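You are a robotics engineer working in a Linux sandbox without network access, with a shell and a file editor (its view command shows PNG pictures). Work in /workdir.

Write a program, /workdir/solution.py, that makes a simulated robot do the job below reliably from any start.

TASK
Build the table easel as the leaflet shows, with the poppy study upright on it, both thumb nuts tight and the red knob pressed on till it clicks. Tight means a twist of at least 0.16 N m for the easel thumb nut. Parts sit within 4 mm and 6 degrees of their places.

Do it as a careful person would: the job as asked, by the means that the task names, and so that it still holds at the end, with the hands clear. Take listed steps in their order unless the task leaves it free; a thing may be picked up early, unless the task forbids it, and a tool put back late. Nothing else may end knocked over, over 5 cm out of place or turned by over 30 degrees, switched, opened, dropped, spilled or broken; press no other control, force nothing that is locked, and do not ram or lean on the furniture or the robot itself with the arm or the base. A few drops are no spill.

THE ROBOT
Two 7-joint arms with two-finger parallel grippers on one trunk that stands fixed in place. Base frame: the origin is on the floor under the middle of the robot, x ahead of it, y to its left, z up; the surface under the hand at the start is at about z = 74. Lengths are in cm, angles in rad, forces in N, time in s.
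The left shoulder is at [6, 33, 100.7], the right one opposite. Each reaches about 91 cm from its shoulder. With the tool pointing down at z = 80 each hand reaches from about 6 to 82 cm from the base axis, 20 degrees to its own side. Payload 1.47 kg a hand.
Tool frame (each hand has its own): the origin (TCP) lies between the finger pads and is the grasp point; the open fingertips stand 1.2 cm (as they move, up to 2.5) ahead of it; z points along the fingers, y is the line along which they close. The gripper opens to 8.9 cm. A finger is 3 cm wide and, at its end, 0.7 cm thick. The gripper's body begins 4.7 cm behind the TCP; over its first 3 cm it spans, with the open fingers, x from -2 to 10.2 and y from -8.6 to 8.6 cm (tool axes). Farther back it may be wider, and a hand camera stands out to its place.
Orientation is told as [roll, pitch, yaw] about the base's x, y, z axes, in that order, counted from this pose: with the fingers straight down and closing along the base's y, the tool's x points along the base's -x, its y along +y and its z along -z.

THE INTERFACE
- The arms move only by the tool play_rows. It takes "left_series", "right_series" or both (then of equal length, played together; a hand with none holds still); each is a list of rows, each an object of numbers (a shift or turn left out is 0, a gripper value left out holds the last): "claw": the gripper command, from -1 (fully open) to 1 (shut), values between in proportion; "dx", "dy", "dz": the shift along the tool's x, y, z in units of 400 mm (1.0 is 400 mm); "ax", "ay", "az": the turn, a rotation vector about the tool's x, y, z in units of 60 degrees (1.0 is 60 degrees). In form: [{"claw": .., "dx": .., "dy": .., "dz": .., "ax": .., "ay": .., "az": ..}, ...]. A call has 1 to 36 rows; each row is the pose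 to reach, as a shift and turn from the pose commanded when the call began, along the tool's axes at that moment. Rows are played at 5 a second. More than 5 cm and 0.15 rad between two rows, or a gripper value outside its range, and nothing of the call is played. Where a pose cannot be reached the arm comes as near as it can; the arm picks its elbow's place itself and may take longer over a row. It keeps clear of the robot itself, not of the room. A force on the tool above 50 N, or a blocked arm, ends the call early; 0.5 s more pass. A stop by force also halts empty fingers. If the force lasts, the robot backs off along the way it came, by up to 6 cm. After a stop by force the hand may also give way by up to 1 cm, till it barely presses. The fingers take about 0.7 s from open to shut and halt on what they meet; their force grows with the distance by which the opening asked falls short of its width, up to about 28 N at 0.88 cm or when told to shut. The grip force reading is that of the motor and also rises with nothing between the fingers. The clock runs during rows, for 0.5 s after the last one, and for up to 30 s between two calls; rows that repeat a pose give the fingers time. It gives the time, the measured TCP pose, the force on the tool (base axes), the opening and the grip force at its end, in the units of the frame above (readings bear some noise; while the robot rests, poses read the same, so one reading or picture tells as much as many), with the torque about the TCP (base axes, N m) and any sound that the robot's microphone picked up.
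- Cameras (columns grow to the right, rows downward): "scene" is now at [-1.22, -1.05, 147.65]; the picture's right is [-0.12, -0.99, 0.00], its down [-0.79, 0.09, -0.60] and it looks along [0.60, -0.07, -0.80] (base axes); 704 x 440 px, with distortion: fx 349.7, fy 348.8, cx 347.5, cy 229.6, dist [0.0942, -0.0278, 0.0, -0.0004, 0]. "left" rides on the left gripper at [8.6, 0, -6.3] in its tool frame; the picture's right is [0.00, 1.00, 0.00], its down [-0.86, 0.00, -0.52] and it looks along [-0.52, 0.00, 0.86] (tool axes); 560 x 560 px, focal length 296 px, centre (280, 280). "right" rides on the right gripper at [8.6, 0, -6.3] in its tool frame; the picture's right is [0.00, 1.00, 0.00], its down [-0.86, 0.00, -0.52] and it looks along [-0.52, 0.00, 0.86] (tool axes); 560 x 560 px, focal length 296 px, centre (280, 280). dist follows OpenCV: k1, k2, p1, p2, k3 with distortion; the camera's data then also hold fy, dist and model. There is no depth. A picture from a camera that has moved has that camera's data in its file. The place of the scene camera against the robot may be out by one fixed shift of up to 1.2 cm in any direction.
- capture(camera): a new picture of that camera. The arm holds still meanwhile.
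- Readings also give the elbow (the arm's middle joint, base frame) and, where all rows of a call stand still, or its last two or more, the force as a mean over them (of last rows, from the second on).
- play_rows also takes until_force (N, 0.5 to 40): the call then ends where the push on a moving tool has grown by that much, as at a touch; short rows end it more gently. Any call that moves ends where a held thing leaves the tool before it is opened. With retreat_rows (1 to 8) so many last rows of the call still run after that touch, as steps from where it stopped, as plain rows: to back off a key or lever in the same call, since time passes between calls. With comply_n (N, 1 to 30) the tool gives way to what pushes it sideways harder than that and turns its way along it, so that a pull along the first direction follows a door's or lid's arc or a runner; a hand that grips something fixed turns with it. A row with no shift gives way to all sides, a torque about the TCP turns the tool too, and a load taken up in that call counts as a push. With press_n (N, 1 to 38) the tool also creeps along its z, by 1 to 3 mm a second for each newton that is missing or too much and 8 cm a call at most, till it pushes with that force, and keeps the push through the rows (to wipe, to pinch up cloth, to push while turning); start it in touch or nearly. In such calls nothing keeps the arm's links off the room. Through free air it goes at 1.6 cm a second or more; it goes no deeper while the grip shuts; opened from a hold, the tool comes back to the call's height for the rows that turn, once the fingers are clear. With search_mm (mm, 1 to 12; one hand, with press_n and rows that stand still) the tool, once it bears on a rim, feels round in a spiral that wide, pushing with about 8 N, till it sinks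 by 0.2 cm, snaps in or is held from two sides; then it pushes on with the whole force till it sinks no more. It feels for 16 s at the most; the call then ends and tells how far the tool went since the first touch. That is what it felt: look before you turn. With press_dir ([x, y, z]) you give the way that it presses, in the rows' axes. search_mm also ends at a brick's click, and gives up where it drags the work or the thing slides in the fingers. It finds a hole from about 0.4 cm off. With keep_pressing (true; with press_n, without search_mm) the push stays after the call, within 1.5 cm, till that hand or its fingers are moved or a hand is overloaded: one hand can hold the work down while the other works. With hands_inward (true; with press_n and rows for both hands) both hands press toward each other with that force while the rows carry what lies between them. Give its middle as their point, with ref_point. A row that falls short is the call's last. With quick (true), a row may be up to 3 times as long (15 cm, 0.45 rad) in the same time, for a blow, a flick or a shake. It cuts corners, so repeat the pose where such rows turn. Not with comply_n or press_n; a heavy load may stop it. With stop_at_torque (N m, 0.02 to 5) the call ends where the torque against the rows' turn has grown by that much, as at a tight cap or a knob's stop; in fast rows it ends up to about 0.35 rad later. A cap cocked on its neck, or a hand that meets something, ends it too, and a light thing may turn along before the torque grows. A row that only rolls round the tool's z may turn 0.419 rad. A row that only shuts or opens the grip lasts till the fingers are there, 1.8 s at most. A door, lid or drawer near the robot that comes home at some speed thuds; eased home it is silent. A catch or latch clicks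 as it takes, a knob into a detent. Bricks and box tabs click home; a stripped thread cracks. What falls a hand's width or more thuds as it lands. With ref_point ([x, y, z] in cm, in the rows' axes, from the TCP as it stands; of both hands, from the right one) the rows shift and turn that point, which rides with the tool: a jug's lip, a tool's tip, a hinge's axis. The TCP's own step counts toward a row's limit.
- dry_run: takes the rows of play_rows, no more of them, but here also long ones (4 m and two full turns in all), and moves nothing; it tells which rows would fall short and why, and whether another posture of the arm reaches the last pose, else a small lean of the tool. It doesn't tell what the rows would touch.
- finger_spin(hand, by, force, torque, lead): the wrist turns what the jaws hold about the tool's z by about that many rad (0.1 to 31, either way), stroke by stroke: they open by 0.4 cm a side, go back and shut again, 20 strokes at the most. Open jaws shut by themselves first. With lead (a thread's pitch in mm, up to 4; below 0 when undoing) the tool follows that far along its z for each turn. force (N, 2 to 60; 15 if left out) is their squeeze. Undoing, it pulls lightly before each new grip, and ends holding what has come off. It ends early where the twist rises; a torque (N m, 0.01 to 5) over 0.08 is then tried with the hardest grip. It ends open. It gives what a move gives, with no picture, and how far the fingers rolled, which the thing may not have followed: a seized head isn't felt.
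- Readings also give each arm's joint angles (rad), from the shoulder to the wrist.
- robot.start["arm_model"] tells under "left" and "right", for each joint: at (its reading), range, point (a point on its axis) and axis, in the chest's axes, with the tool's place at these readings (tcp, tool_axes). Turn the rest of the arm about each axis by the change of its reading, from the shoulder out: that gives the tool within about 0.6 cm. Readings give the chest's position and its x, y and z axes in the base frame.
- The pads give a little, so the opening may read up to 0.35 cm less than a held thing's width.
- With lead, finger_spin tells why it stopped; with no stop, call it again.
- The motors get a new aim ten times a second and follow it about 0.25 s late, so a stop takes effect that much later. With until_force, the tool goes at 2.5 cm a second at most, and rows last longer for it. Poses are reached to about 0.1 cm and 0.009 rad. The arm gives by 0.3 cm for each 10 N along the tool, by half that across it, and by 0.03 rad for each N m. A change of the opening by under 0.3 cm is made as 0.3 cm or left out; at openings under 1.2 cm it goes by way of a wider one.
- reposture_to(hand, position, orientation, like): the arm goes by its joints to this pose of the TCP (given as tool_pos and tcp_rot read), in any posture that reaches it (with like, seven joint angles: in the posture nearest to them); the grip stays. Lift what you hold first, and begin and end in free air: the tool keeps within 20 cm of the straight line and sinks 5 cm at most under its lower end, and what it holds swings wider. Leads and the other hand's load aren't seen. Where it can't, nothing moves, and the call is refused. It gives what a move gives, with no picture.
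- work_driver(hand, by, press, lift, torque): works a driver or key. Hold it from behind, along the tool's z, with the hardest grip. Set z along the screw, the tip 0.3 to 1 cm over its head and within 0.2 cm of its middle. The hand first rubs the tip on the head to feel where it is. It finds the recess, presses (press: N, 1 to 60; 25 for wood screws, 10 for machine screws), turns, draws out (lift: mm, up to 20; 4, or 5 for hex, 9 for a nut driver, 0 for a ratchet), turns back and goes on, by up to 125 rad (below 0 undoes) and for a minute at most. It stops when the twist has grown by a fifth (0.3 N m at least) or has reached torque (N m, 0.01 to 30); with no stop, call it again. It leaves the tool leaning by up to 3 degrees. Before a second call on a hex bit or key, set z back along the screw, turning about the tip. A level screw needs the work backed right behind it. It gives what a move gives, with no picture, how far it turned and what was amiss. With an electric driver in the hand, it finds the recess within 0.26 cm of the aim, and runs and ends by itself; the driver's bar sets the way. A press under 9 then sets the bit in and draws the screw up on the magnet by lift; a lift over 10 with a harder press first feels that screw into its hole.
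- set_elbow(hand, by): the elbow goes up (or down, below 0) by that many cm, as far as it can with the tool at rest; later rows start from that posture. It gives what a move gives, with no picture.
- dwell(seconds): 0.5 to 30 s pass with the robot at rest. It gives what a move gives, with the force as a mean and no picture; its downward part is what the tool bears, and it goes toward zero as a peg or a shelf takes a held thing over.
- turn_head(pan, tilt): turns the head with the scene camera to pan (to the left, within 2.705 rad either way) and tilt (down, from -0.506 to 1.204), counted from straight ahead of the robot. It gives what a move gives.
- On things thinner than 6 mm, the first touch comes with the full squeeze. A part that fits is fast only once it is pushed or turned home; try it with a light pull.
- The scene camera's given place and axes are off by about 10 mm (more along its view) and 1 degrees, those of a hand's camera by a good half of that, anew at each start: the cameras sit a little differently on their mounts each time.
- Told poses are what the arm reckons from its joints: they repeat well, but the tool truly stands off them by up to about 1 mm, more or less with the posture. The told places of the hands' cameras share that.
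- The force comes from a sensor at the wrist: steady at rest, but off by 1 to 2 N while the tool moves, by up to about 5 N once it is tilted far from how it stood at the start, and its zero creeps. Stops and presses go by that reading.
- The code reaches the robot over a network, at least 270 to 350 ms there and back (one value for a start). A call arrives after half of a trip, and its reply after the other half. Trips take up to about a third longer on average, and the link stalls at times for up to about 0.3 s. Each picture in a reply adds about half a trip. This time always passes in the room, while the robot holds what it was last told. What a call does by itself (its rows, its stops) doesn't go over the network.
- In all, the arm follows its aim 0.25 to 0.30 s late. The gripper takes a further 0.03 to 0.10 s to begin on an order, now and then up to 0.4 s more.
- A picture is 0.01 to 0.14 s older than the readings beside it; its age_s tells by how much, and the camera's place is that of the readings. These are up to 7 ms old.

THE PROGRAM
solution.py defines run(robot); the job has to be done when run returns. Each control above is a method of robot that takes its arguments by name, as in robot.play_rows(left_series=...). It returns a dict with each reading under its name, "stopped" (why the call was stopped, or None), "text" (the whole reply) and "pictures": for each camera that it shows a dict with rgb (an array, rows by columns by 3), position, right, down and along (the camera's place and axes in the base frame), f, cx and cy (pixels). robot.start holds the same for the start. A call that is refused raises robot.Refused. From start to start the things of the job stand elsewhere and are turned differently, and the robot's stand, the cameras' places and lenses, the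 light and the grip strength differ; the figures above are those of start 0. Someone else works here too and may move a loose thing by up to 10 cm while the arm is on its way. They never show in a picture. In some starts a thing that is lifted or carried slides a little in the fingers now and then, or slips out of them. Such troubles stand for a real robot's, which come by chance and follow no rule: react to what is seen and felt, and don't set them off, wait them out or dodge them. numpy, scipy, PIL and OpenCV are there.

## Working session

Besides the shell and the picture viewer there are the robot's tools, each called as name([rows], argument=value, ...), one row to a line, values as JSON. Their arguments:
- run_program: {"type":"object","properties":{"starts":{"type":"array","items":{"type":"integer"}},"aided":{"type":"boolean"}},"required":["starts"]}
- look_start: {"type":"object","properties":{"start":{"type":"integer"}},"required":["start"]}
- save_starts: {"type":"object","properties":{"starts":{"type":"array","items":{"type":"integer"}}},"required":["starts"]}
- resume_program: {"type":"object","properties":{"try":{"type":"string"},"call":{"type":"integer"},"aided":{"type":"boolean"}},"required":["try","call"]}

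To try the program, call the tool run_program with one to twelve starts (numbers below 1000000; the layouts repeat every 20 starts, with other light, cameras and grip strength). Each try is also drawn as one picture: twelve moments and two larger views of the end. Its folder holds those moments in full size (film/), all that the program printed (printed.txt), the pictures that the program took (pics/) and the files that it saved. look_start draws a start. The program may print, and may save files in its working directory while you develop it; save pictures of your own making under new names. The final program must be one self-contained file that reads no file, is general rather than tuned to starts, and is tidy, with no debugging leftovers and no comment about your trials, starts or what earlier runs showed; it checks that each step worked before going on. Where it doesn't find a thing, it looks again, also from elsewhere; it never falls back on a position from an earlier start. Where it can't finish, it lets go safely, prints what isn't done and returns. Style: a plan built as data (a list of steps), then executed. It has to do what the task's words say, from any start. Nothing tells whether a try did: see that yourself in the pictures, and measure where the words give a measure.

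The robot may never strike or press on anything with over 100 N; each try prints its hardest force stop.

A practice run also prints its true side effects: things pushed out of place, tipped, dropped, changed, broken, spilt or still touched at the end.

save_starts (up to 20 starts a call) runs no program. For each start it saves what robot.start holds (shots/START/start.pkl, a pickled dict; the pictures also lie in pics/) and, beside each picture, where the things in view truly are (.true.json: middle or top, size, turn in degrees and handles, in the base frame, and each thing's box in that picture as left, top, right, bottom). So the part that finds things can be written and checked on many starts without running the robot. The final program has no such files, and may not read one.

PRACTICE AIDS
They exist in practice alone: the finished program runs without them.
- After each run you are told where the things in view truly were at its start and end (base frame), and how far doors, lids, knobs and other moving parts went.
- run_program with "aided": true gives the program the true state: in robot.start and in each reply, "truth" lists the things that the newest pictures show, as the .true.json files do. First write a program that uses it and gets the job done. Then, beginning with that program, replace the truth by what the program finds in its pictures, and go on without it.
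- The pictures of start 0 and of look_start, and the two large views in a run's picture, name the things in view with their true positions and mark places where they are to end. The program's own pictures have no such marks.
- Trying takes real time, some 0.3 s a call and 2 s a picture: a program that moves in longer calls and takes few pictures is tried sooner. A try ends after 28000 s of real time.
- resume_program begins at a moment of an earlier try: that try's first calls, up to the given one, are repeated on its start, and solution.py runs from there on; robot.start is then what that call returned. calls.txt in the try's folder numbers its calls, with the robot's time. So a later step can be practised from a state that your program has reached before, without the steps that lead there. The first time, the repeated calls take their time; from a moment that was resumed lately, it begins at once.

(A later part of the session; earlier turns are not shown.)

```bash
cd /workdir; python3 - <<'E'
from dev import *
d='runs/027_start118/pics/'
N="479_left 480_right 486_left 489_left 492_left 496_left 497_right 498_left 499_right 503_right 505_right 507_right 512_left 516_left 519_left 521_left 522_right 524_left 525_right 528_left".split()
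ims=[cv2.resize(cv2.imread(d+n+'.png'),None,fx=.7,fy=.7,interpolation=cv2.INTER_AREA) for n in N]
tile(ims,'v/s.png',2000,N)
for n in N: print(n,json.load(open(d+n+'.json'))['position'],json.load(open(d+n+'.json'))['along'])
E
```

```text
479_left [36.24, 36.51, 114.39] [-0.2564, 0.4493, -0.8558]
480_right [74.82, -10.57, 106.61] [-0.4896, 0.1432, -0.86]
486_left [25.42, -13.02, 91.16] [0.364, 0.367, -0.856]
489_left [25.46, -13.23, 83.13] [0.3634, 0.3682, -0.8557]
492_left [25.44, -13.19, 91.07] [0.3635, 0.3682, -0.8558]
496_left [38.53, -9.55, 106.44] [0.5139, 0.2995, -0.8038]
497_right [40.75, -43.93, 114.28] [-0.518, -0.0013, -0.8554]
498_left [38.53, -9.55, 106.43] [0.5139, 0.2995, -0.8038]
499_right [40.75, -43.93, 114.28] [-0.5181, -0.0013, -0.8553]
503_right [46.37, -4.2, 115.0] [-0.0036, -0.0019, -1.0]
505_right [40.62, 3.81, 114.96] [0.1376, -0.1977, -0.9706]
507_right [52.06, -12.17, 114.96] [-0.1412, 0.195, -0.9705]
512_left [41.87, -26.26, 91.06] [0.0886, 0.5087, -0.8564]
516_left [41.96, -26.36, 83.0] [0.0869, 0.5115, -0.8549]
519_left [41.92, -26.29, 91.08] [0.087, 0.5113, -0.8549]
521_left [41.92, -26.29, 91.06] [0.087, 0.5114, -0.8549]
522_right [31.97, -52.64, 114.27] [0.0009, 0.5183, -0.8552]
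524_left [41.92, -26.29, 91.06] [0.087, 0.5114, -0.8549]
525_right [31.97, -52.64, 114.27] [0.0009, 0.5183, -0.8552]
528_left [30.96, 13.97, 116.07] [0.2869, 0.0011, -0.958]
```

View /workdir/v/s.png

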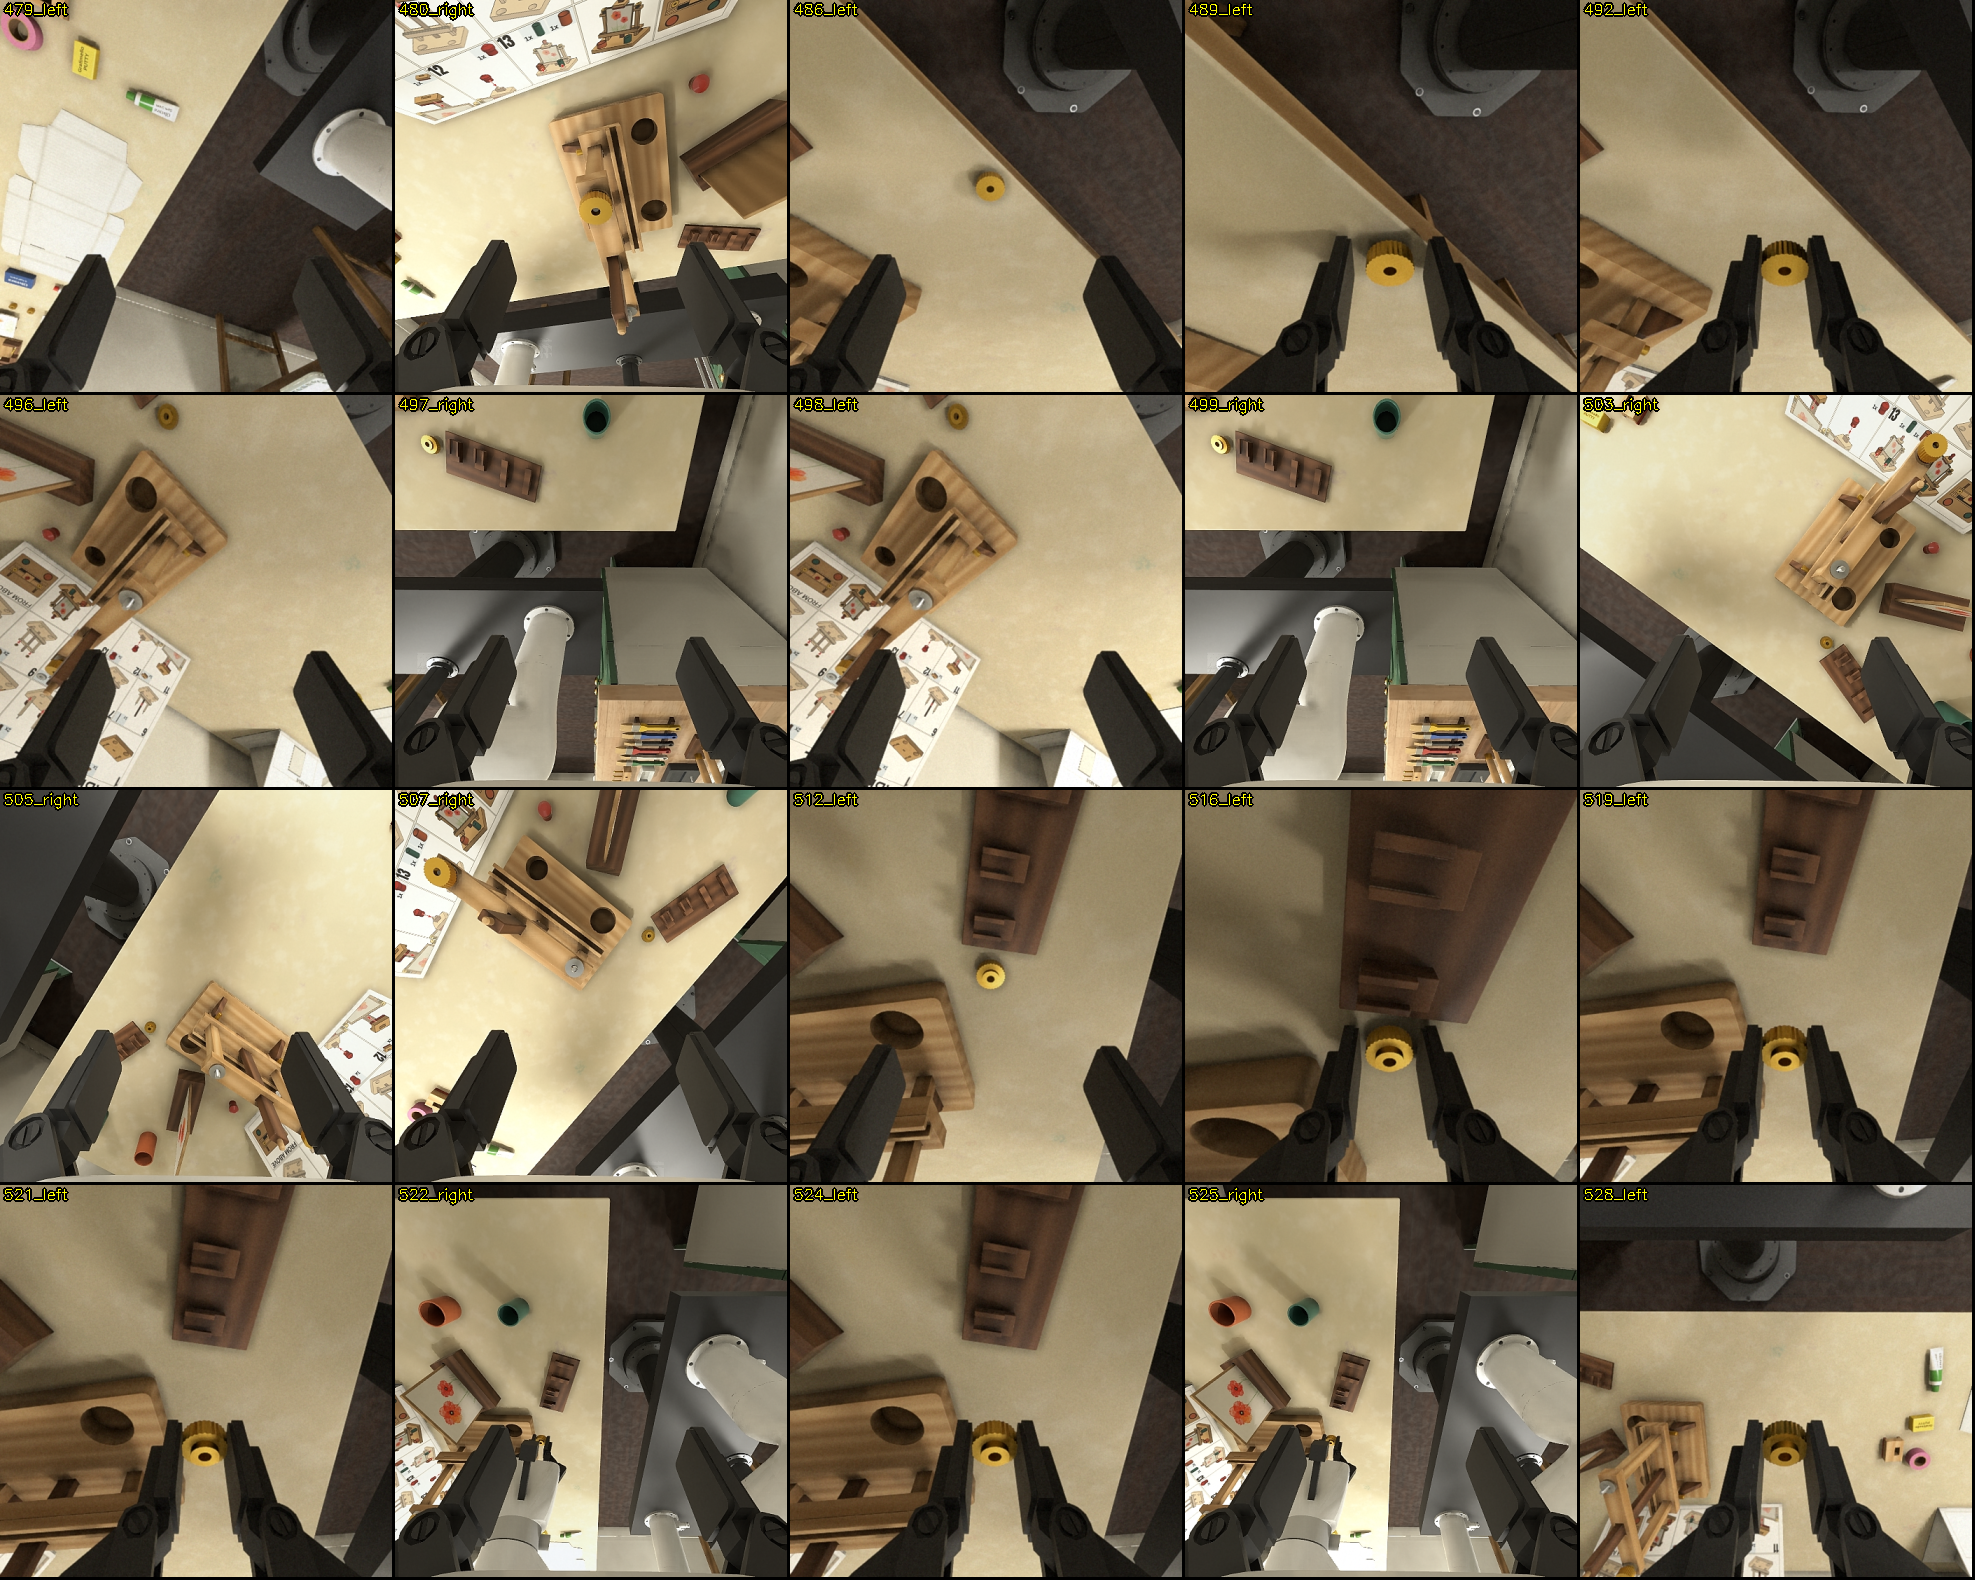

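```bash
cd /workdir; cat src/f_parts.py
```

```text
# ---------------------------------------------------------------------------- the parts

def base_shape():
    arc = [(11.5, 7.55), (11.37, 7.87), (11.05, 8.0)]
    half = arc + [(-x, y) for x, y in arc[::-1]]
    shape = Shape().prism(half + [(-x, -y) for x, y in half], "z", 0, 2.8, ends=(False, True))
    for x in (-7.5, 7.5):
        shape.window(x, 2, 2.8, 0.84, 0.84).window(x, 5.05, 2.8, 0.54, 1.84)
    shape.ring((-7, -5, 2.8), Z, 2.27, hole=True).ring((7, -5, 2.8), Z, 1.87, hole=True)
    return shape.window(0, 2, 2.8, 1.04, 0.54).solid((-11.5, -8, 0), (11.5, 8, 2.8))


def upright_shape():
    shape = Shape().block((-0.8, -0.8, 0), (0.8, 0.8, 17.3))
    shape.rod(0.27, 17.3, 19.7, ends=(False, True))
    for side in (-Y, Y):
        shape.ring(0.8 * side + 5.6 * Z, side, 0.44, hole=True)
    for side in (-X, X, -Y, Y):
        shape.mark("hole" if side[1] else "no hole", side,
                   *(0.8 * side + z * Z for z in (5.6, 4.4, 6.8)))
    return shape


def mast_shape():
    shape = Shape().block((-1, -0.5, 0), (1, 0.5, 23.6)).rod(0.3, 23.6, 24.4, ends=(False, True))
    for side in (-Y, Y):
        shape.mark("beech", side, 0.2 * side + 24.05 * Z)
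    return shape


def study_shape():
    shape = Shape().block((-6.2, -0.25, 0), (6.2, 0.25, 13.8))
    for look, spots in (("paper", itertools.product((-5.2, 5.2), (4.5, 12.6))),
                        ("poppy", ((-2, 10), (-1, 9), (2.5, 7)))):
        for x, z in spots:
            shape.mark(look, -Y, (x, -0.25, z)).mark("no " + look, Y, (-x, 0.25, z))
    return shape


def brace_shape():
    outline = [(-1.55, 0), (2, 0), (2, 2.4), (-1, 4.8), (-2, 4.8), (-2, 2.05), (-1.55, 2.05)]
    shape = Shape().prism(outline, "x", -0.5, 0.5)
    shape.solid((-0.5, -1.55, 0), (0.5, 2, 2.4)).solid((-0.5, -2, 2.05), (0.5, -1, 4.8))
    slope = Boxes.of(((-0.5, 0, -1.8), (0.5, 3.84, 0))).at(shift(0, -1, 4.8) @ turn(X, -0.6747))
    shape.hull += slope
    shape.core += slope.grown(-0.04)
    return shape


def ledge_shape():
    outline = [(-2.55, 0), (2.55, 0), (2.55, 1.4), (-0.75, 1.4), (-0.75, 2.2), (-1.25, 2.2),
               (-1.25, 1.4), (-2.05, 1.4), (-2.05, 2.2), (-2.55, 2.2)]
    shape = Shape().prism(outline, "x", -10, 10)
    shape.slab((-10, -2.55, 0), (10, 2.55, 1.4),
               (-7.5, 0.95, 0.88, 0.88), (0, 0.95, 1.09, 0.59), (7.5, 0.95, 0.88, 0.88))
    shape.solid((-10, -2.55, 1.3), (10, -2.05, 2.2))
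    return shape.solid((-10, -1.25, 1.3), (10, -0.75, 2.2))


def rail_shape():
    shape = Shape().prism([(-1.2, 0), (1.2, 0), (1.2, 1.2), (-1.2, 1.2)], "x", -9.2, 9.2)
    for x, (z, face) in itertools.product((-7.5, 7.5), ((0, -Z), (1.2, Z))):
        shape.ring((x, 0, z), face, 0.38, hole=True)
    return shape.slab((-9.2, -1.2, 0), (9.2, 1.2, 1.2), (0, 0, 1.09, 0.59))


def clamp_shape():
    outline = [(-1.85, 0), (-1.3, 0), (-1.3, 0.6), (1.15, 0.6), (1.15, 0), (1.85, 0), (1.85, 1.8),
               (-1.85, 1.8)]
    shape = Shape().prism(outline, "x", -2.6, 2.6)
    shape.slab((-2.6, -1.85, 0.6), (2.6, 1.85, 1.8), (0, 0.5, 1.06, 0.56))
    shape.solid((-2.6, -1.85, 0), (2.6, -1.3, 0.7)).solid((-2.6, 1.15, 0), (2.6, 1.85, 0.7))
    return shape.mark("dark", Z, (0, 0.6, 1.8)).mark("beech", Z, (0, -0.6, 1.8))


def washer_shape():
    shape = Shape().rod(1.0, 0, 0.3)
    return shape.ring(0 * Z, -Z, 0.34, hole=True).ring(0.3 * Z, Z, 0.34, hole=True)


def nut_shape():
    shape = Shape().rod(1.17, 0.42, 1.3).rod(0.7, 0, 0.42, ends=(True, False))
    return shape.ring(0 * Z, -Z, 0.3, hole=True).ring(1.3 * Z, Z, 0.3, hole=True)


def cup_shape(radius, height, inner):
    return Shape().rod(radius, 0, height).ring((0, 0, height), Z, inner, hole=True)


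def knob_shape():
    profile = (0.89, 0), (0.89, 0.96), (1.03, 1.35), (1.09, 1.77), (0.49, 2.29)
    shape = Shape().ring(0 * Z, -Z, 0.89).ring(0 * Z, -Z, 0.32, hole=True)
    shape.ring(1.77 * Z, Z, 1.09, faces=((0.75, 0.66), (-0.14, 1)))
    shape.ring(2.29 * Z, Z, 0.49, faces=((1, 0), (0.75, 0.66)))
    for bottom, top in zip(profile, profile[1:]):
        shape.cone(bottom, top)
    return shape


def pin_shape():
    shape = Shape().rod(0.4, -2.52, 2.52, axis=Y)
    for side in (-X, X, -Z, Z):
        shape.mark("brass", side, -1.5 * Y, 0 * Y, 1.5 * Y)
    return shape.ring(2.6 * Y, Y, 0.32, hole=True).ring(-2.6 * Y, -Y, 0.32, hole=True)


def tray_shape():
    shape = Shape().block((-7.4, -3, 0), (7.4, 3, 0.6))
    for x in (-5.7, -1.9):
        shape.solid((x - 0.7, -0.55, 0.6), (x + 0.7, 2.3, 1.6))
    for x in (1.9, 5.7):
        shape.block((x - 0.5, -2, 0.6), (x + 0.5, 2, 1.5))
    return shape


def leaflet_shape():
    slope = shift(0, 0, 0.5) @ turn(X, -0.495)
    shape = Shape().line((-21, 0, 0.5), (21, 0, 0.5), -Y, -Y)
    for x in (-21, 21):
        shape.line((x, 0, 0.5), moved(slope, (x, 0, 20)), Z - Y, Z - Y)
    shape.hull = Boxes.of(((-21.2, 0, 0), (21.2, 2, 31))).at(slope)
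    shape.hull += Boxes.of(((-21.2, 0, 0), (21.2, 15, 1)))
    shape.core = shape.hull.grown(-0.4)
    return shape


SPARE = 6    # grips that cost this much serve only to carry a part, not to build it in


@dataclass(eq=False)
class Grip:
    """The tool's pose in a part's frame, the part's width there, how unwelcome the grip is, how
    far each finger opens, and how much farther the fingertips feel for what the part lies on."""
    T: np.ndarray
    width: float
    cost: float
    play: float = 0.7
    dip: float = 0.0


def grips(points, pointing, cameras, width, leans, cost=0.0, play=0.7, dip=0.0, corner=False):
    """Grips whose fingertips reach as deep as a point, with the camera on one of the given sides.

    leans maps each lean about the line of closing to its cost; below 0 the hand leans toward the
    camera. With corner, a leaning fingertip has its leading corner near the point.
    """
    found = []
    for point, camera, (lean, extra) in itertools.product(points, cameras, leans.items()):
        square = pose(point, np.column_stack([camera, np.cross(pointing, camera), pointing]))
        tip = shift(corner * 0.7 * np.sign(lean), 0, -TIP_CORNER * abs(np.sin(lean)))
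        T = square @ tip @ turn(Y, lean) @ shift(0, 0, -finger_reach(width))
        found.append(Grip(T, width, cost + extra, play, dip))
    return found


def slanted(point, side, width, top=Z):
    """Grips from between a side and the top, to turn a part that lies with one of them up so that
    the other is."""
    return (grips([point], -side, (top,), width, {-0.6: SPARE + 2.5})
            + grips([point], -side, (-top,), width, {0.98: SPARE + 2.5}))


@dataclass(eq=False)
class Kind:
    """A sort of thing: its look, its grips, the ways in which it can lie (the usual one first),
    and either the turns that change nothing about it or the axis about which it is round."""
    name: str
    shape: Shape
    colour: str
    grips: list = ()
    lies: tuple = (SAME,)
    turns: tuple = (SAME,)
    axis: np.ndarray = None

    def __post_init__(self):
        self.rests = []
        for T in self.lies:
            corners = self.shape.body.at(T).corners().reshape(-1, 3)
            middle = (corners.min(0) + corners.max(0)) / 2
            self.rests.append(shift(-middle[0], -middle[1], -corners[:, 2].min()) @ T)
        corners = self.shape.body.corners().reshape(-1, 3)
        self.middle, self.half = (corners.min(0) + corners.max(0)) / 2, np.ptp(corners, axis=0) / 2
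        self.swing = np.minimum(0.5 / np.sqrt((self.half ** 2).sum() - self.half ** 2), 0.25)
        if self.axis is not None:
            self.turns = [T @ turn(self.axis, k * PI / 8) for T in self.turns for k in range(16)]

    def makeshifts(self, T):
        """Grips from above on the thing in any pose, to take it out of a tight place. They close
        along its axes; those of a round thing are spun till the first lies level."""
        up, spin, found = T[2, :3], SAME, []
        leans = {0: 0, 0.45: 1, -0.45: 1, 0.8: 2, -0.8: 2}
        play = 0.5 if self.half.max() > 3 else 0.35
        if self.axis is not None:
            level = np.cross(self.axis, up)
            spin = turn(self.axis, np.arctan2(np.cross(X, level) @ self.axis, X @ level))
        axes, floor = spin[:3, :3].T, self.shape.body.at(T @ spin).corners()[..., 2].min()
        for closing, half in zip(axes, self.half):
            if half > 3.5 or abs(closing @ up) > 0.72:
                continue
            down = unit(closing * (closing @ up) - up)
            side = np.cross(closing, down)
            k = (abs(axes @ side) * self.half).argmax()
            curved = self.axis is not None and abs((closing + axes[k]) @ self.axis) < 0.5
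            span = 0.8 if curved else min(self.half[k] + 0.4, 5.5)
            for share in np.linspace(-1, 1, 5 if span > 2 else 3):
                point = self.middle + share * span * axes[k]
                height = moved(T, point)[2] - max(floor, TABLE)
                for short, dip in ((0, 0.2), (max(0.6 * height, 0.3), 0.5)):
                    found += grips([point + (min(height - 0.15, 1.2) - short) * down], down,
                                   (side, -side), 2 * half, leans, SPARE + 2.2 + abs(share) + dip,
                                   play, dip * (height < 0.5), corner=True)
        return found

    def like(self, A, B, cm, rad):
        """Whether two poses of this kind of thing are much the same."""
        agreement = np.einsum("ij,kij->k", A[:3, :3], B[:3, :3] @ np.array(self.turns)[:, :3, :3])
        return (np.linalg.norm(moved(A, self.middle) - moved(B, self.middle)) < cm
                and agreement.max() > 1 + 2 * np.cos(rad))

    def suited(self, wishes, rest):
        """Those of the wishes (arm, grip) that come from above when it lies in that way."""
        return {(arm, grip): cost for (arm, grip), cost in wishes.items()
                if (rest @ np.array(self.turns) @ grip.T)[:, 2, 2].min() < -0.4}

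    def stands_round(self, T):
        """Whether it is round about the vertical in a pose."""
        return self.axis is not None and abs(T[2, :3] @ self.axis) > 0.9

    def lies_as_usual(self, T):
        return max(T[2, :3] @ spin[:3, :3] @ self.rests[0][2, :3] for spin in self.turns) > 0.9

    def settled(self, T):
        """The place on the table and the way of lying that it would tip into, and by what angle."""
        axes = np.array([(T @ spin @ inv(rest))[:3, :3]
                         for rest in self.rests for spin in self.turns])
        k = axes[:, 2, 2].argmax()
        yaw = np.arctan2(axes[k, 1, 0] - axes[k, 0, 1], axes[k, 0, 0] + axes[k, 1, 1])
        return (flat(*moved(T, self.middle)[:2], yaw), self.rests[k // len(self.turns)],
                np.arccos(min(axes[k, 2, 2], 1)))


HALF_TURN = (SAME, turn(Z, PI))
ON_BACK, ON_SIDE, OVER = turn(X, -PI / 2), turn(Y, PI / 2), turn(Y, PI)
FAR = {0.55: SPARE, 0.8: SPARE + 0.5, 1.0: SPARE + 1}    # leans that fetch a thing from far off
LEANS = {0: 0, 0.3: 0.5, -0.3: 0.5}
CUPS = {0.35: 0, 0.6: 0.3, -0.35: 0.5, 0: 0.5, -0.6: 0.8, 0.85: 0.8, -0.85: 1.2}
POSTS = {-0.26: 0, -0.1: 0.6, -0.45: 1.0}

KINDS = {kind.name: kind for kind in (
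    Kind("base", base_shape(), "beech", (
        grips([(-7, -7.3, 1.5)], -Z, (X, -X), 1.4, {0: 0, 0.25: 1}, play=1.1)
        + grips([(-10.05, -5, 1.5)], -Z, (Y, -Y), 2.9, {0: 0, 0.25: 1}, play=1.1)
        + grips([(7, -7.06, 1.5)], -Z, (X, -X), 1.88, {0: 0.7, 0.25: 1.7}, play=0.75)
        + grips([(9.81, -5, 1.5)], -Z, (Y, -Y), 3.38, {0: 0.7, 0.25: 1.7}, play=0.75))),
    Kind("leaflet", leaflet_shape(), "white"),
    Kind("tray", tray_shape(), "walnut"),
    Kind("stand", Shape().block((-6.9, -3, 0), (6.9, 3, 3.3)), "walnut"),
    Kind("study", study_shape(), "white",
         grips([(-3.5, 0, 12.1), (3.5, 0, 12.1)], -Z, (X, -X), 0.5, LEANS), (ON_BACK,)),
    Kind("ledge", ledge_shape(), "beech", (
        grips([(4.25, 0, 0.15)], -Z, (X,), 5.1, {0.2: 0})
        + grips([(-4.25, 0, 0.15)], -Z, (-X,), 5.1, {0.2: 0})
        + grips([(x, 0, 0.2) for x in (-4, 0, 4)], -Z, (X, -X), 5.1, LEANS, SPARE)
        + grips([(x, -1.65, 1.52) for x in (-4, 0, 4)], -Z, (X, -X), 1.8, {0: 3}, SPARE, 0.45)
        + grips([(x, 0, 0.9) for x in (-5, -2, 2, 5)], Z, (X, -X), 5.1, {0: 0}, SPARE)
        + grips([(x, 0.4, 0.7) for x in (-4, 4)], -Y, (X, -X), 1.4, {0: 0}, SPARE)
        + grips([(x, -0.4, 1.1) for x in (-4, 4)], Y, (X, -X), 2.2, {0: 0}, SPARE)),
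        (SAME, OVER @ turn(X, 0.238), ON_BACK, inv(ON_BACK))),
    Kind("rail", rail_shape(), "beech", (
        grips([(-3.75, 0, 0.2), (3.75, 0, 0.2)], -Z, (X,), 2.4, {0: 0, 0.25: 0.5, -0.25: 0.7})
        + grips([(-3.75, 0.8, 0.6), (3.75, 0.8, 0.6)], Y, (X,), 1.2, LEANS, SPARE)),
        (SAME, ON_BACK), HALF_TURN + tuple(shift(0, 0, 1.2) @ OVER @ T for T in HALF_TURN)),
    Kind("upright", upright_shape(), "beech", (
        grips([(0, 0.6, 9), (0, 0.6, 11)], Y, (Z,), 1.6, POSTS)
        + grips([(0.6, 0, 9)], X, (Z,), 1.6, POSTS, 1)
        + grips([(0, 0.6, z) for z in (4, 9, 14)], Y, (Z, -Z), 1.6, {0: 0, 0.5: 0.5}, SPARE)
        + grips([(0.6, 0, z) for z in (4, 9, 14)], X, (Z, -Z), 1.6, {0: 0, 0.5: 0.5}, SPARE)),
        (ON_BACK, ON_SIDE @ ON_BACK), HALF_TURN),
    Kind("mast", mast_shape(), "walnut", (
        grips([(0, 0.35, 11.5), (0, 0.35, 13.5)], Y, (Z,), 2.0, POSTS)
        + grips([(0, 0.35, z) for z in (7, 12, 17)], Y, (Z, -Z), 2.0, {0: 0, 0.4: 0.5}, SPARE)
        + grips([(0.7, 0, z) for z in (7, 17)], X, (Z, -Z), 1.0, {0: 0}, SPARE)),
        (ON_BACK, ON_SIDE @ ON_BACK), HALF_TURN),
    Kind("clamp", clamp_shape(), "beech", (
        grips([(0, 0, 0.75)], -Z, (Y, -Y), 5.2, LEANS, 0.3)
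        + grips([(0, 0, 0.2)], -Z, (X, -X), 3.7, {**LEANS, **FAR})
        + grips([(0, 0, 0.2)], -Z, (Y, -Y), 5.2, FAR)
        + grips([(0, 0, 1.55)], Z, (X, -X), 3.7, LEANS, SPARE)
        + grips([(0, 0, 1.55)], Z, (Y, -Y), 5.2, LEANS, SPARE)),
        (SAME, OVER, ON_BACK, inv(ON_BACK), ON_SIDE, inv(ON_SIDE))),
    Kind("brace", brace_shape(), "walnut", (
        grips([(0, -0.1, 2.3)], -Z, (Y,), 1.0, {-0.46: 0, -0.62: 0.4})
        + grips([(0, -0.1, 2.3)], -Z, (-Y,), 1.0, {0.46: 1.5, 0.7: 0.8})
        + grips([(0, 0, 1.5)], -Z, (Y, -Y), 1.0, {0: SPARE, **FAR})
        + slanted((-0.35, 0, 1.45), X, 4.0) + slanted((0.35, 0, 1.45), -X, 4.0)),
        (SAME, ON_SIDE, inv(ON_SIDE), ON_BACK)),
    Kind("pot", cup_shape(2.18, 5.0, 1.94), "clay", (
        grips([(0, 0, 2.3)], -Z, (X,), 4.4, CUPS)
        + grips([(0, 0, 2.0)], Z, (X,), 4.4, LEANS, SPARE)),
        (SAME, ON_BACK, OVER), axis=Z),
    Kind("beaker", cup_shape(1.77, 6.2, 1.53), "green", (
        grips([(0, 0, 2.6)], -Z, (X,), 3.6, CUPS)
        + grips([(0, 0, 2.2)], Z, (X,), 3.6, LEANS, SPARE)),
        (SAME, ON_BACK, OVER), axis=Z),
    Kind("knob", knob_shape(), "red", (
        grips([(0, 0, 0.7)], -Z, (X,), 2.2, {0: 0}, corner=True)
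        + grips([(0, 0, 0.3)], -Z, (X,), 2.2, FAR, corner=True)
        + slanted((-0.75, 0, 1.3), X, 2.2) + slanted((-0.75, 0, 1.05), X, 2.2, -Z)),
        (SAME, turn(X, 0.11) @ ON_BACK, OVER), axis=Z),
    Kind("nut", nut_shape(), "brass", (
        grips([(0, 0, 0.25)], -Z, (X,), 2.35, {0: 0, **FAR}, corner=True)
        + slanted((-1.0, 0, 1.2), X, 2.35) + slanted((-1.0, 0, 0.25), X, 2.35, -Z)),
        (SAME, ON_BACK, OVER), axis=Z),
    Kind("washer", washer_shape(), "white", (
        grips([(0, 0, -0.2)], -Z, (X,), 2.0, {0: 0}, play=0.4)
        + grips([(0, 0, 0.15)], -Z, (X,), 2.0, {0: 3}, play=0.4, dip=0.35)),
        turns=(SAME, shift(0, 0, 0.3) @ OVER), axis=Z),
    Kind("pin", pin_shape(), "brass", (
        grips([(0, -2.35, -1.25)], -Z, (-Y,), 0.8, {-0.44: 0}, play=0.5)
        + grips([(0, -2.6, -1.1)], -Z, (-Y,), 0.8, {-0.2: 0.6, 0: 1.2}, play=0.5)
        + grips([(0, y, -0.2) for y in (-3.1, -2.5, 0)], -Z, (Y, -Y), 0.8, {0: SPARE}, play=0.4,
                dip=0.3)),
        turns=HALF_TURN, axis=Y))}
HOLDERS = dict(stand=[("study", shift(0, 0, 0.6))],
               tray=[("pin", shift(-5.7, 0, 2)), ("pin", shift(-1.9, 0, 2)),
                     ("washer", shift(1.9, 0, 1.5)), ("washer", shift(5.7, 0, 1.5))])
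```

```bash
cd /workdir; cat src/g_scene.py
```

```text
# ---------------------------------------------------------------------------- the scene

class Chart:
    """Pictures laid onto level planes over the table: rows along x, columns along y. It counts the
    pictures that see each cell and those that show a colour there. The known boxes hide cells;
    of them, those that are alike may show that colour themselves."""
    CELL, ORIGIN, SIZE = 0.3, np.array([12.0, -78.0]), (340, 430)

    def __init__(self, views, colour, heights, known, alike=None):
        total = np.zeros((len(heights), *self.SIZE, 2), np.float32)
        rows, columns = np.indices(self.SIZE, np.float32, sparse=True)
        for view in views:
            clear = view.clear_of(view.robot + known)
            telling = clear if alike is None else view.clear_of(view.robot + alike)
            shown = view.shows(colour) * telling
            layers = np.float32(np.dstack([shown, clear | shown]))
            lens = np.array([[view.f, 0, view.centre[0]], [0, view.f, view.centre[1]], [0, 0, 1]])
            for level, height in zip(total, heights):
                warp = lens @ inv(view.T)[:3] @ [[0, self.CELL, self.ORIGIN[0]],
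                                                 [self.CELL, 0, self.ORIGIN[1]],
                                                 [0, 0, TABLE + height], [0, 0, 1]]
                ahead = warp[2, 0] * columns + warp[2, 2] > -warp[2, 1] * rows
                cv2.accumulate(cv2.warpPerspective(layers, warp, self.SIZE[::-1],
                                                   flags=cv2.INTER_LINEAR | cv2.WARP_INVERSE_MAP),
                               level, np.uint8(ahead))
        self.hits, self.sights = total[..., 0], total[..., 1]
        self.seen = self.sights[0] > 0.5
        self.share = self.hits[0] / (self.sights[0] + 0.2)

    @classmethod
    def cells(cls, points):
        return np.int32(np.round((np.asarray(points)[..., :2] - cls.ORIGIN) / cls.CELL))

    @classmethod
    def stamp(cls, boxes, reach):
        """The boxes' footprint, in a square of cells about the origin."""
        mask = np.zeros((2 * reach + 1,) * 2, np.uint8)
        for corners in boxes.corners():
            points = np.int32(np.round((corners[:, 1::-1] / cls.CELL + reach) * 8))
            cv2.fillConvexPoly(mask, cv2.convexHull(points), 1, shift=3)
        return mask

    def matches(self, boxes, turn_of_symmetry, allowed, count):
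        """The likeliest poses of a footprint that has this colour inside and another round it."""
        radius = np.linalg.norm(boxes.corners()[..., :2], axis=2).max()
        yaws = np.arange(0, turn_of_symmetry, max(min(0.9 / radius, 0.26), 0.08))
        scores, stamps = [], [self.stamp(boxes.at(turn(Z, yaw)), int(radius / self.CELL) + 6)
                              for yaw in yaws]
        for inside in stamps:
            rim = (cv2.dilate(inside, np.ones((9, 9))) - cv2.dilate(inside, np.ones((3, 3))))
            scores.append(cv2.filter2D(self.share, -1, np.float32(inside / inside.sum()
                                                                  - rim / rim.sum())))
        best, which = np.max(scores, 0) * allowed, np.argmax(scores, 0)
        found = []
        while len(found) < count and best.max() > max([0.2] + [0.6 * f[1] for f in found]):
            cell = np.unravel_index(best.argmax(), best.shape)
            x, y = self.ORIGIN + self.CELL * np.array(cell)
            found.append((shift(x, y, TABLE) @ turn(Z, yaws[which[cell]]), best[cell]))
            taken = np.argwhere(ndimage.binary_dilation(stamps[which[cell]], iterations=4))
            taken = np.clip(taken + cell - len(stamps[0]) // 2, 0, np.array(self.SIZE) - 1)
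            best[tuple(taken.T)] = 0
        return found


class Cloud:
    """The room over the table, rated for holding an unknown thing of some colour."""
    HEIGHTS = np.arange(0.3, 27, 0.6)
    SCALE = np.array([Chart.CELL, Chart.CELL, 0.6])
    ORIGIN = np.r_[Chart.ORIGIN, TABLE - 0.3]

    def __init__(self, views, colour, known, alike, allowed):
        chart = Chart(views, colour, self.HEIGHTS, known, alike)
        share = np.moveaxis(chart.hits / (chart.sights + 0.7), 0, 2) ** 2 * allowed[..., None]
        self.share = np.pad(share, ((0, 0), (0, 0), (1, 0)), constant_values=-1)
        self.random = np.random.default_rng(2)

    def likeness(self, points, axes, middles):
        """How well the inner half of the points lies in the colour and the outer half beside it."""
        cells = (points @ axes.transpose(0, 2, 1) + middles[:, None] - self.ORIGIN) / self.SCALE
        cells = np.clip(np.int32(np.rint(cells)), 0, np.array(self.share.shape) - 1)
        inner, outer = np.split(self.share[tuple(np.moveaxis(cells, 2, 0))], 2, 1)
        return inner.mean(1) - np.maximum(outer, 0).mean(1) - 0.004 * (middles[:, 2] - TABLE)

    def matches(self, kind, count):
        """The likeliest distinct poses of a kind of thing, each with its likeness."""
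        random, body, n = self.random, kind.shape.body, 1200
        points = kind.middle + (kind.half + 1.3) * random.uniform(-1, 1, (6000, 3))
        outside = (abs((points[:, None, None] - body.middle[:, None]) @ body.axes)[:, :, 0]
                   - body.half).max(2).min(1)
        inner, outer = points[outside < 0][:70], points[(outside > 0.5) & (outside < 1.3)]
        points = np.vstack([inner, outer[:len(inner)]]) - kind.middle
        cells = np.argwhere(self.share > max(0.4 * self.share.max(), 0.1))
        if not len(cells):
            return []
        weight = self.share[tuple(cells.T)] ** 3 * np.exp(-cells[:, 2] / 20.0)
        middles = self.ORIGIN + self.SCALE * random.choice(cells, n, p=weight / weight.sum())
        axes = Rotation.from_quat(random.normal(size=(n, 4))).as_matrix()
        score = self.likeness(points, axes, middles)
        for k, size in enumerate(np.geomspace(1.5, 0.12, 70)):
            turns = random.normal(size=middles.shape) * size * 1.5 * kind.swing
            turned = axes @ Rotation.from_rotvec(turns).as_matrix()
            shifted = middles + random.normal(size=middles.shape) * size / 2
            new = self.likeness(points, turned, shifted)
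            up = new > score
            axes[up], middles[up], score[up] = turned[up], shifted[up], new[up]
            order = np.argsort(-score)[:n if k < 30 else 300]
            axes, middles, score = axes[order], middles[order], score[order]
        found = []
        for R, middle, likeness in zip(axes, middles, score):
            T = pose(middle, R) @ pose(-kind.middle)
            if (len(found) < count and likeness > 0.6 * score[0]
                    and not any(kind.like(T, other, 1.2, 0.5) for other, _ in found)):
                found.append((T, np.sqrt(max(likeness, 0))))
        return found


class Thing:
    """One thing. Its guess is the pose of a pivot on its carrier (a hand, the base or, with
    None, the room), and the offset leads from that pivot to the thing's own frame."""
    LIFT = 8 * Z

    def __init__(self, kind):
        self.kind, self.shape = kind, kind.shape
        self.carrier, self.guess, self.offset = None, None, SAME
        self.level = True         # whether it is known to lie level
        self.exit = self.LIFT     # the way by which it comes free
        self.seat = None
        self.makeshifts = []
        self.tried = []           # the stances in which a hand has gone for it
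        self.misses = collections.Counter()    # failed tries at it, by reason

    @property
    def chain(self):
        return (self.carrier.chain if self.carrier else []) + [self.guess, self.offset]

    @property
    def local(self):
        return self.guess.T @ self.offset

    @property
    def T(self):
        return resolve(self.chain)[0]

    def set(self, local, carrier=None, pivot=None, level=True):
        """Without a pivot it gets one under its middle if it lies level, else one at its middle."""
        if pivot is None and level:
            boxes = self.shape.body.at(local)
            pivot = shift(*boxes.middle[0, :2], (boxes.middle - boxes.extent())[:, 2].min())
        elif pivot is None:
            pivot = local @ pose(self.kind.middle)
        self.carrier, self.guess, self.offset = carrier, Guess(pivot), inv(pivot) @ local
        self.level, self.exit = level, self.LIFT
        if not carrier:
            self.makeshifts = self.kind.makeshifts(local)

    def doubt(self, wide=1.0):
        """Opens the guess to a new fit, as far as the thing can have moved where it is."""
        if isinstance(self.carrier, Arm):
            self.guess.doubt((0.1 * wide, 0.07, 0.08 * wide),
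                             (0.012, 0.021 * wide - 0.009, 0.012), 0)
        elif self.carrier:
            self.guess.doubt((0.05 * wide, 0.05 * wide, 0.08 * wide), 0.022, 0.8)
        elif self.level:
            self.guess.doubt((0.15 * wide, 0.15 * wide, 0.04),
                             (0.003, 0.003, 0.4 * wide * min(self.kind.swing.min(), 0.2)),
                             (1, 1, 0, 0, 0, 1))
        else:
            self.guess.doubt(0.08 * wide, 0.2 * wide * self.kind.swing)


@dataclass(order=True)
class Find:
    """A pose in which a thing may lie, and what speaks for it. The best has the most merit."""
    merit: float
    score: float = field(compare=False)
    share: float = field(compare=False)
    T: np.ndarray = field(default=None, compare=False)
    likeness: float = field(default=0.0, compare=False)
    level: bool = field(default=False, compare=False)


class Scene:
    """What is known about the table and the things on it."""
    STOCK = ("base", "leaflet", "stand", "study", "tray", "pin", "pin", "washer", "washer", "ledge",
             "rail", "upright", "upright", "mast", "clamp", "brace", "brace", "pot", "beaker",
             "knob", "nut", "nut")
    SURE = 0.72    # the share of a thing's edges that leaves no doubt about it

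    def __init__(self):
        self.things = [Thing(KINDS[name]) for name in self.STOCK]
        self.base = self.things[0]
        self.top = np.ones(Chart.SIZE, bool)
        self.bare = np.zeros(Chart.SIZE, bool)
        self.odds = np.ones(Chart.SIZE)    # how well a part may lie in each cell
        self.near_edge = 15.0

    def room(self):
        """The table, the wall behind it, the clutter on its far left and the side wall."""
        edge = self.near_edge
        return Boxes.of(((edge - 1, -78, 60), (120, 130, TABLE)),
                        ((edge + 70, -99, 60), (130, 130, 200)),
                        ((edge + 35, 50, 60), (120, 130, 102)), ((-50, -140, 60), (130, -90, 200)))

    def loose(self):
        """The parts that are not yet built in."""
        return [t for t in self.known() if t.kind.grips and t is not self.base and not t.carrier]

    def movable(self):
        """The loose parts that need no holder to stand in."""
        return [t for t in self.loose() if not self.slots(t.kind)]

    def slots(self, kind):
        """The poses in which holders take a kind of part."""
        return [holder.T @ offset for holder in self.known()
                for name, offset in HOLDERS.get(holder.kind.name, []) if name == kind.name]

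    def free_slots(self, thing):
        taken = [t.T[:3, 3] for t in self.known([thing]) if t.kind is thing.kind]
        return [T for T in self.slots(thing.kind)
                if all(np.linalg.norm(T[:3, 3] - place) > 1.5 for place in taken)]

    def riders(self):
        return [t for t in self.things if t.carrier is self.base]

    def every(self, name):
        return [t for t in self.things if t.kind.name == name]

    def known(self, without=()):
        """The things whose place is known, but for some and what rides on those."""
        return [t for t in self.things if t.guess and not {t, t.carrier or t} & set(without)]

    def boxes(self, without=(), which="hull"):
        return Boxes.join(getattr(t.shape, which).at(t.T) for t in self.known(without))

    def sightings(self, thing, views):
        cores = Boxes.join(t.shape.core.at(t.T) for t in self.known() if t is not thing)
        return [Sighting(view, thing.shape, thing.chain, view.robot + cores) for view in views]

    def measure(self, views, things, earlier=(), adjust=True):
        """Fits the things to the views and to earlier sightings of them, and gives the new
        sightings of each. A thing that they do not bear out is sought within wider bounds.
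        Between several views the hands' poses are adjusted as well."""
        drifts = list({view.drift: None for view in views + [s.view for s in earlier]})
        drifts = drifts * (adjust and len(drifts) > 1)
        guesses, bounds, results = [t.guess for t in things] + drifts, np.ones(len(things)), []
        before = [g.T for g in guesses]
        wanted = self.SURE + 0.12 * np.array([isinstance(t.carrier, Arm) or len(views) == 1
                                              for t in things])
        counts = np.array([sum(map(len, self.sightings(thing, views))) for thing in things])
        for _ in range(3):
            for guess, T in zip(guesses, before):
                guess.T = T
            for thing, wide in zip(things, bounds):
                thing.doubt(wide)
            for drift in drifts:
                drift.doubt(*DRIFT, 0)
            seen = [self.sightings(thing, views) for thing in things]
            rough = [(v.drift, 4 * v.drift.cov) for v in views if v.drift in drifts]
            rough += [(thing.guess, thing.guess.cov) for thing in things[::-1]]
            fit(sum(seen, list(earlier)), guesses, rough)
            LOG("measured", [(t.kind.name, [len(x) for x in s], round(support(s), 2)) for t, s in zip(things, seen)], bounds.max(), SHOW(views, sum(seen, [])))
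            shares = np.array([support(s, 0.85 * count) for s, count in zip(seen, counts)])
            shares = np.where(counts < 15, wanted, shares)
            merit = shares.sum() - 0.06 * np.log(bounds).sum()
            results.append((merit, seen, [g.T for g in guesses]))
            if (shares >= wanted).all():
                break
            bounds = bounds * np.where(shares < wanted, 3, 1)
        _, seen, poses = max(results, key=lambda result: result[0])
        for guess, T in zip(guesses, poses):
            guess.T = T
        return seen

    def confirms(self, views, thing, least=0.55):
        """Measures one thing; if the views do not bear it out, its guess stays as it was."""
        before = thing.guess.T
        seen = self.measure(views, [thing], adjust=False)[0]
        distance, angle = gap(before, thing.guess.T)
        jump = distance + angle * thing.kind.half.max()
        if (jump < (4 if thing is self.base else 2)
                and support(seen) > max(least, 0.68 * (jump > 0.7), 0.85 * (jump > 2))):
            return True
        thing.guess.T = before
        return False

    def face(self, thing, views):
        """The study has the same outline from front and back. Turns its guess round if the colours
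        of its faces say so, and tells whether they are clear. Other things need no such check."""
        if thing.kind.name != "study":
            return True
        own = marked(self.sightings(thing, views))
        thing.offset = thing.offset @ turn(Z, PI)
        turned = marked(self.sightings(thing, views))
        LOG("faces", own, turned)
        if turned < own + 0.25:
            thing.offset = thing.offset @ turn(Z, PI)
        return abs(turned - own) > 0.25

    def chart_table(self, views):
        """Finds the table top and the room on it that nothing unknown takes up."""
        chart = Chart(views, "table", [0], self.boxes().grown(0.5))
        bare = chart.share > 0.35
        rows = np.flatnonzero(bare.sum(1) > 0.5 * chart.seen.sum(1) + 20)
        self.near_edge = Chart.ORIGIN[0] + Chart.CELL * rows[0]
        depth = slice(rows[0], rows[0] + int(70 / Chart.CELL))
        columns = np.flatnonzero(bare[depth].sum(0) > 0.4 * chart.seen[depth].sum(0) + 10)
        self.top = np.zeros(Chart.SIZE, bool)
        self.top[depth, columns[0]:columns[-1] + 1] = True
        self.bare = self.top & ndimage.binary_closing(bare | ~chart.seen, iterations=2)
        self.rate_cells()

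    def rate_cells(self):
        """Once all parts are found, whatever else lies on the table is no likely place for one."""
        strange = ndimage.binary_dilation(self.top & ~self.bare, iterations=3)
        self.odds = self.top * np.where(strange & all(t.guess for t in self.things), 0.35, 1)

    def footprints(self, thing, rest, views):
        """Rough level poses of a thing, each with its likeness, among no other known things."""
        kind = thing.kind
        if kind.name == "leaflet":
            x, y = np.indices(Chart.SIZE) * Chart.CELL + Chart.ORIGIN[:, None, None]
            behind = (abs(x - self.base.T[0, 3] - 16) < 12) & (abs(y - self.base.T[1, 3]) < 20)
            askew = turn(Z, -PI / 2 - 0.3)
            foot = Boxes.of(((-21, 0, 0), (21, 3, 1))).at(askew)
            return [(T @ askew @ inv(rest), 1.0) for T, _ in
                    Chart(views, kind.colour, [0], Boxes()).matches(foot, 0.61, behind, 1)]
        boxes = kind.shape.body.at(rest)
        height = (boxes.middle + boxes.extent())[:, 2].max()
        chart = Chart(views, kind.colour, [0.6 * height], self.boxes([thing]).grown(0.3))
        if kind.stands_round(rest):
            return chart.matches(boxes, 0.01, self.odds, 3)
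        spins = 2 if boxes.extent()[:, :2].max() > 2.4 else 8
        return [(T @ turn(Z, 2 * PI * k / spins), likeness)
                for T, likeness in chart.matches(boxes, PI, self.odds, 3) for k in range(spins)]

    def lying(self, thing, views, rests, wide=1.0):
        """Guesses for a thing that lies on the table: (guess, offset, likeness, whether level)."""
        for rest in rests:
            size = thing.shape.body.at(rest).extent().max(0)[:2]
            cm = (*wide * (0.4 + 0.03 * size), 0.02)
            rad = (0.002, 0.002, min(wide * 0.5 / size.max(), 0.2))
            for T, likeness in self.footprints(thing, rest, views):
                yield Guess(T, cm, rad), rest, likeness, True

    def slotted(self, thing):
        """The same for a thing that is in a holder."""
        for T in self.free_slots(thing):
            yield Guess(T, (0.4, 0.4, 0.05), 0.03), SAME, 0.4, True

    def tumbled(self, thing, views):
        """The same for a thing that may lie anyhow, also on other things."""
        kind = thing.kind
        alike = Boxes.join(t.shape.hull.at(t.T) for t in self.known([thing])
                           if t.kind.colour in (kind.colour, "white"))
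        known = self.boxes([thing])
        cloud = Cloud(views, kind.colour, known.grown(0.3), alike.grown(0.3), self.odds)
        for T, likeness in cloud.matches(kind, 20):
            place, rest, tip = kind.settled(T)
            for turned in [T] + [place @ rest] * int(0.08 < tip < 0.6):
                middle = pose(moved(T, kind.middle), turned[:3, :3])
                yield Guess(middle, 0.4, kind.swing), pose(-kind.middle), likeness, False

    def oddness(self, thing, T):
        """How much speaks against a thing's lying in a pose: it is sunk into the table or a wall,
        borne by nothing, or tilted with nothing to lean on."""
        body, room, others = thing.shape.body.at(T), self.room(), self.boxes([thing])
        if body.touch(room, -0.7) or not body.touch(room[:1] + others, 0.8):
            return 0.6
        if thing.kind.settled(T)[2] < 0.12:
            return 0.05
        return 0.08 if body.touch(others, 0.4) else 0.2

    def find(self, thing, views, anyhow=False, least=0.0):
        """Looks for a thing in its holder and all over the table, lying as usual or anyhow. It is
        taken as found if enough speaks for it, and at least the given share of its edges. Of poses
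        that do about as well, the usual one wins, or the one that explains more edges."""
        kind, cores, found = thing.kind, self.boxes([thing], "core"), [Find(0, 0, 0)]
        group = [(kind.shape, SAME)] + [(KINDS[name].shape, offset)
                                        for name, offset in HOLDERS.get(kind.name, [])]
        riding = Boxes.join(t.shape.core.at(t.local) for t in self.things if t.carrier is thing)

        def rate(guess, offset, likeness, level):
            blockers = cores + riding.at(guess.T @ offset)
            seen = [Sighting(view, shape, [guess, offset @ place], view.robot + blockers)
                    for view in views for shape, place in group]
            spread = guess.cov / 4
            fit(seen, [guess], [(guess, guess.cov)] + [(guess, spread)] * (not level))
            T, edges = guess.T @ offset, sum(s.support() for s in seen)
            share = support(seen, 45 * anyhow)
            score = share + 0.6 * likeness + 0.4 * (marked(seen) - 0.5)
            score -= 0 if level else self.oddness(thing, T)
            LOG("     ", kind.name, guess.T[:3, 3], T[2, :3], level, likeness, support(seen), marked(seen), sum(map(len, seen)), score)
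            merit = score + 0.2 * np.log1p(edges) + 0.08 * kind.lies_as_usual(T)
            return Find(merit, score, share, T, likeness, level)

        rests = kind.rests if anyhow else kind.rests[:1]
        sources = [itertools.chain(self.slotted(thing), self.lying(thing, views, rests)),
                   self.lying(thing, views, rests[:1], 2.5)]
        for source in sources + [self.tumbled(thing, views)] * (anyhow and thing is not self.base):
            found += itertools.starmap(rate, source)
            best = max(found)
            if best.score > 0.95 and best.share > self.SURE + 0.08 * anyhow:
                break
        if best.score > 0.8 and not best.level:
            place, rest, _ = kind.settled(best.T)
            height = (moved(best.T, kind.middle) - moved(place @ rest, kind.middle))[2]
            for rise, doubt, level in ((0, 0.02, True), (height, 0.3, False)):
                lying = Guess(pose(rise * Z) @ place, (0.2, 0.2, doubt), (0.002, 0.002, 0.05))
                best = max(best, rate(lying, rest, best.likeness, level))
        if best.score > 0.8 and best.level:
            middle = pose(moved(best.T, kind.middle))
            turned = Guess(middle @ turn(Z, PI), (0.1, 0.1, 0.02), (0.002, 0.002, 0.01))
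            best = max(best, rate(turned, inv(middle) @ best.T, best.likeness, True))
        if best.score < 0.95 or best.share < least:
            return False
        thing.set(best.T, level=best.level)
        return True

    def calibrate(self, views):
        """Finds the base and, from its several views, how the cameras sit on the hands."""
        mounts = list({view.mount: None for view in views})
        start, best = [(m.T, m.cov) for m in mounts], (0.75, None, None)
        wide = Guess(cm=0.9, rad=(0.012, 0.012, 0.04)).cov
        for T, _ in self.footprints(self.base, SAME, views)[:2]:
            for mount, (M, cov) in zip(mounts, start):
                mount.T, mount.home, mount.cov = M, M, cov
            self.base.guess = Guess(T, (1, 1, 0.02), (0.001, 0.001, 0.06))
            seen = [s for s in self.sightings(self.base, views) if len(s) > 40]
            slack = [Guess(cm=0.06, rad=0.002) for _ in seen]
            for s, guess in zip(seen, slack):
                s.chain = s.chain + [guess]
            fit(seen, [self.base.guess] + mounts + slack, [(guess, wide) for guess in slack])
            LOG("base", support(seen), [round(support([s]), 2) for s in seen])
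            best = max(best, (support(seen), self.base.guess, [m.T for m in mounts]),
                       key=lambda entry: entry[0])
        _, self.base.guess, fitted = best
        for k, mount in enumerate(mounts):
            mount.T, mount.cov = (fitted[k], start[k][1] / 9) if fitted else start[k]
            mount.home = mount.T
        return fitted is not None

    def refine(self, views):
        """Adjusts the cameras and the larger wooden things to each other."""
        things = [t for t in self.known() if t.kind.colour in ("beech", "walnut") and t.level]
        for thing in things:
            thing.guess.doubt((0.2, 0.2, 0.01), (0.001, 0.001, 0.02))
        links = {link: None for view in views for link in (view.drift, view.mount)}
        fit([s for t in things for s in self.sightings(t, views)],
            [t.guess for t in things] + list(links), reaches=(2.5, 1.8))

    def take_stock(self, views, anyhow):
        """Looks for every thing whose place is not known."""
        for thing in self.things:
            if not thing.guess and self.find(thing, views, anyhow):
                for name, offset in HOLDERS.get(thing.kind.name, []):
                    for rider in [t for t in self.every(name) if not t.guess][:1]:
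                        rider.set(thing.T @ offset)

    def review(self, views, without):
        """Checks the things on the table against the views, and finds those that have moved."""
        for thing in self.known(without):
            if (not thing.carrier and thing.kind.name != "leaflet"
                    and in_view(self.sightings(thing, views)) and not self.confirms(views, thing)):
                LOG("review:", thing.kind.name, "is doubtful")
                self.find(thing, views, bool(thing.kind.grips), self.SURE)
```

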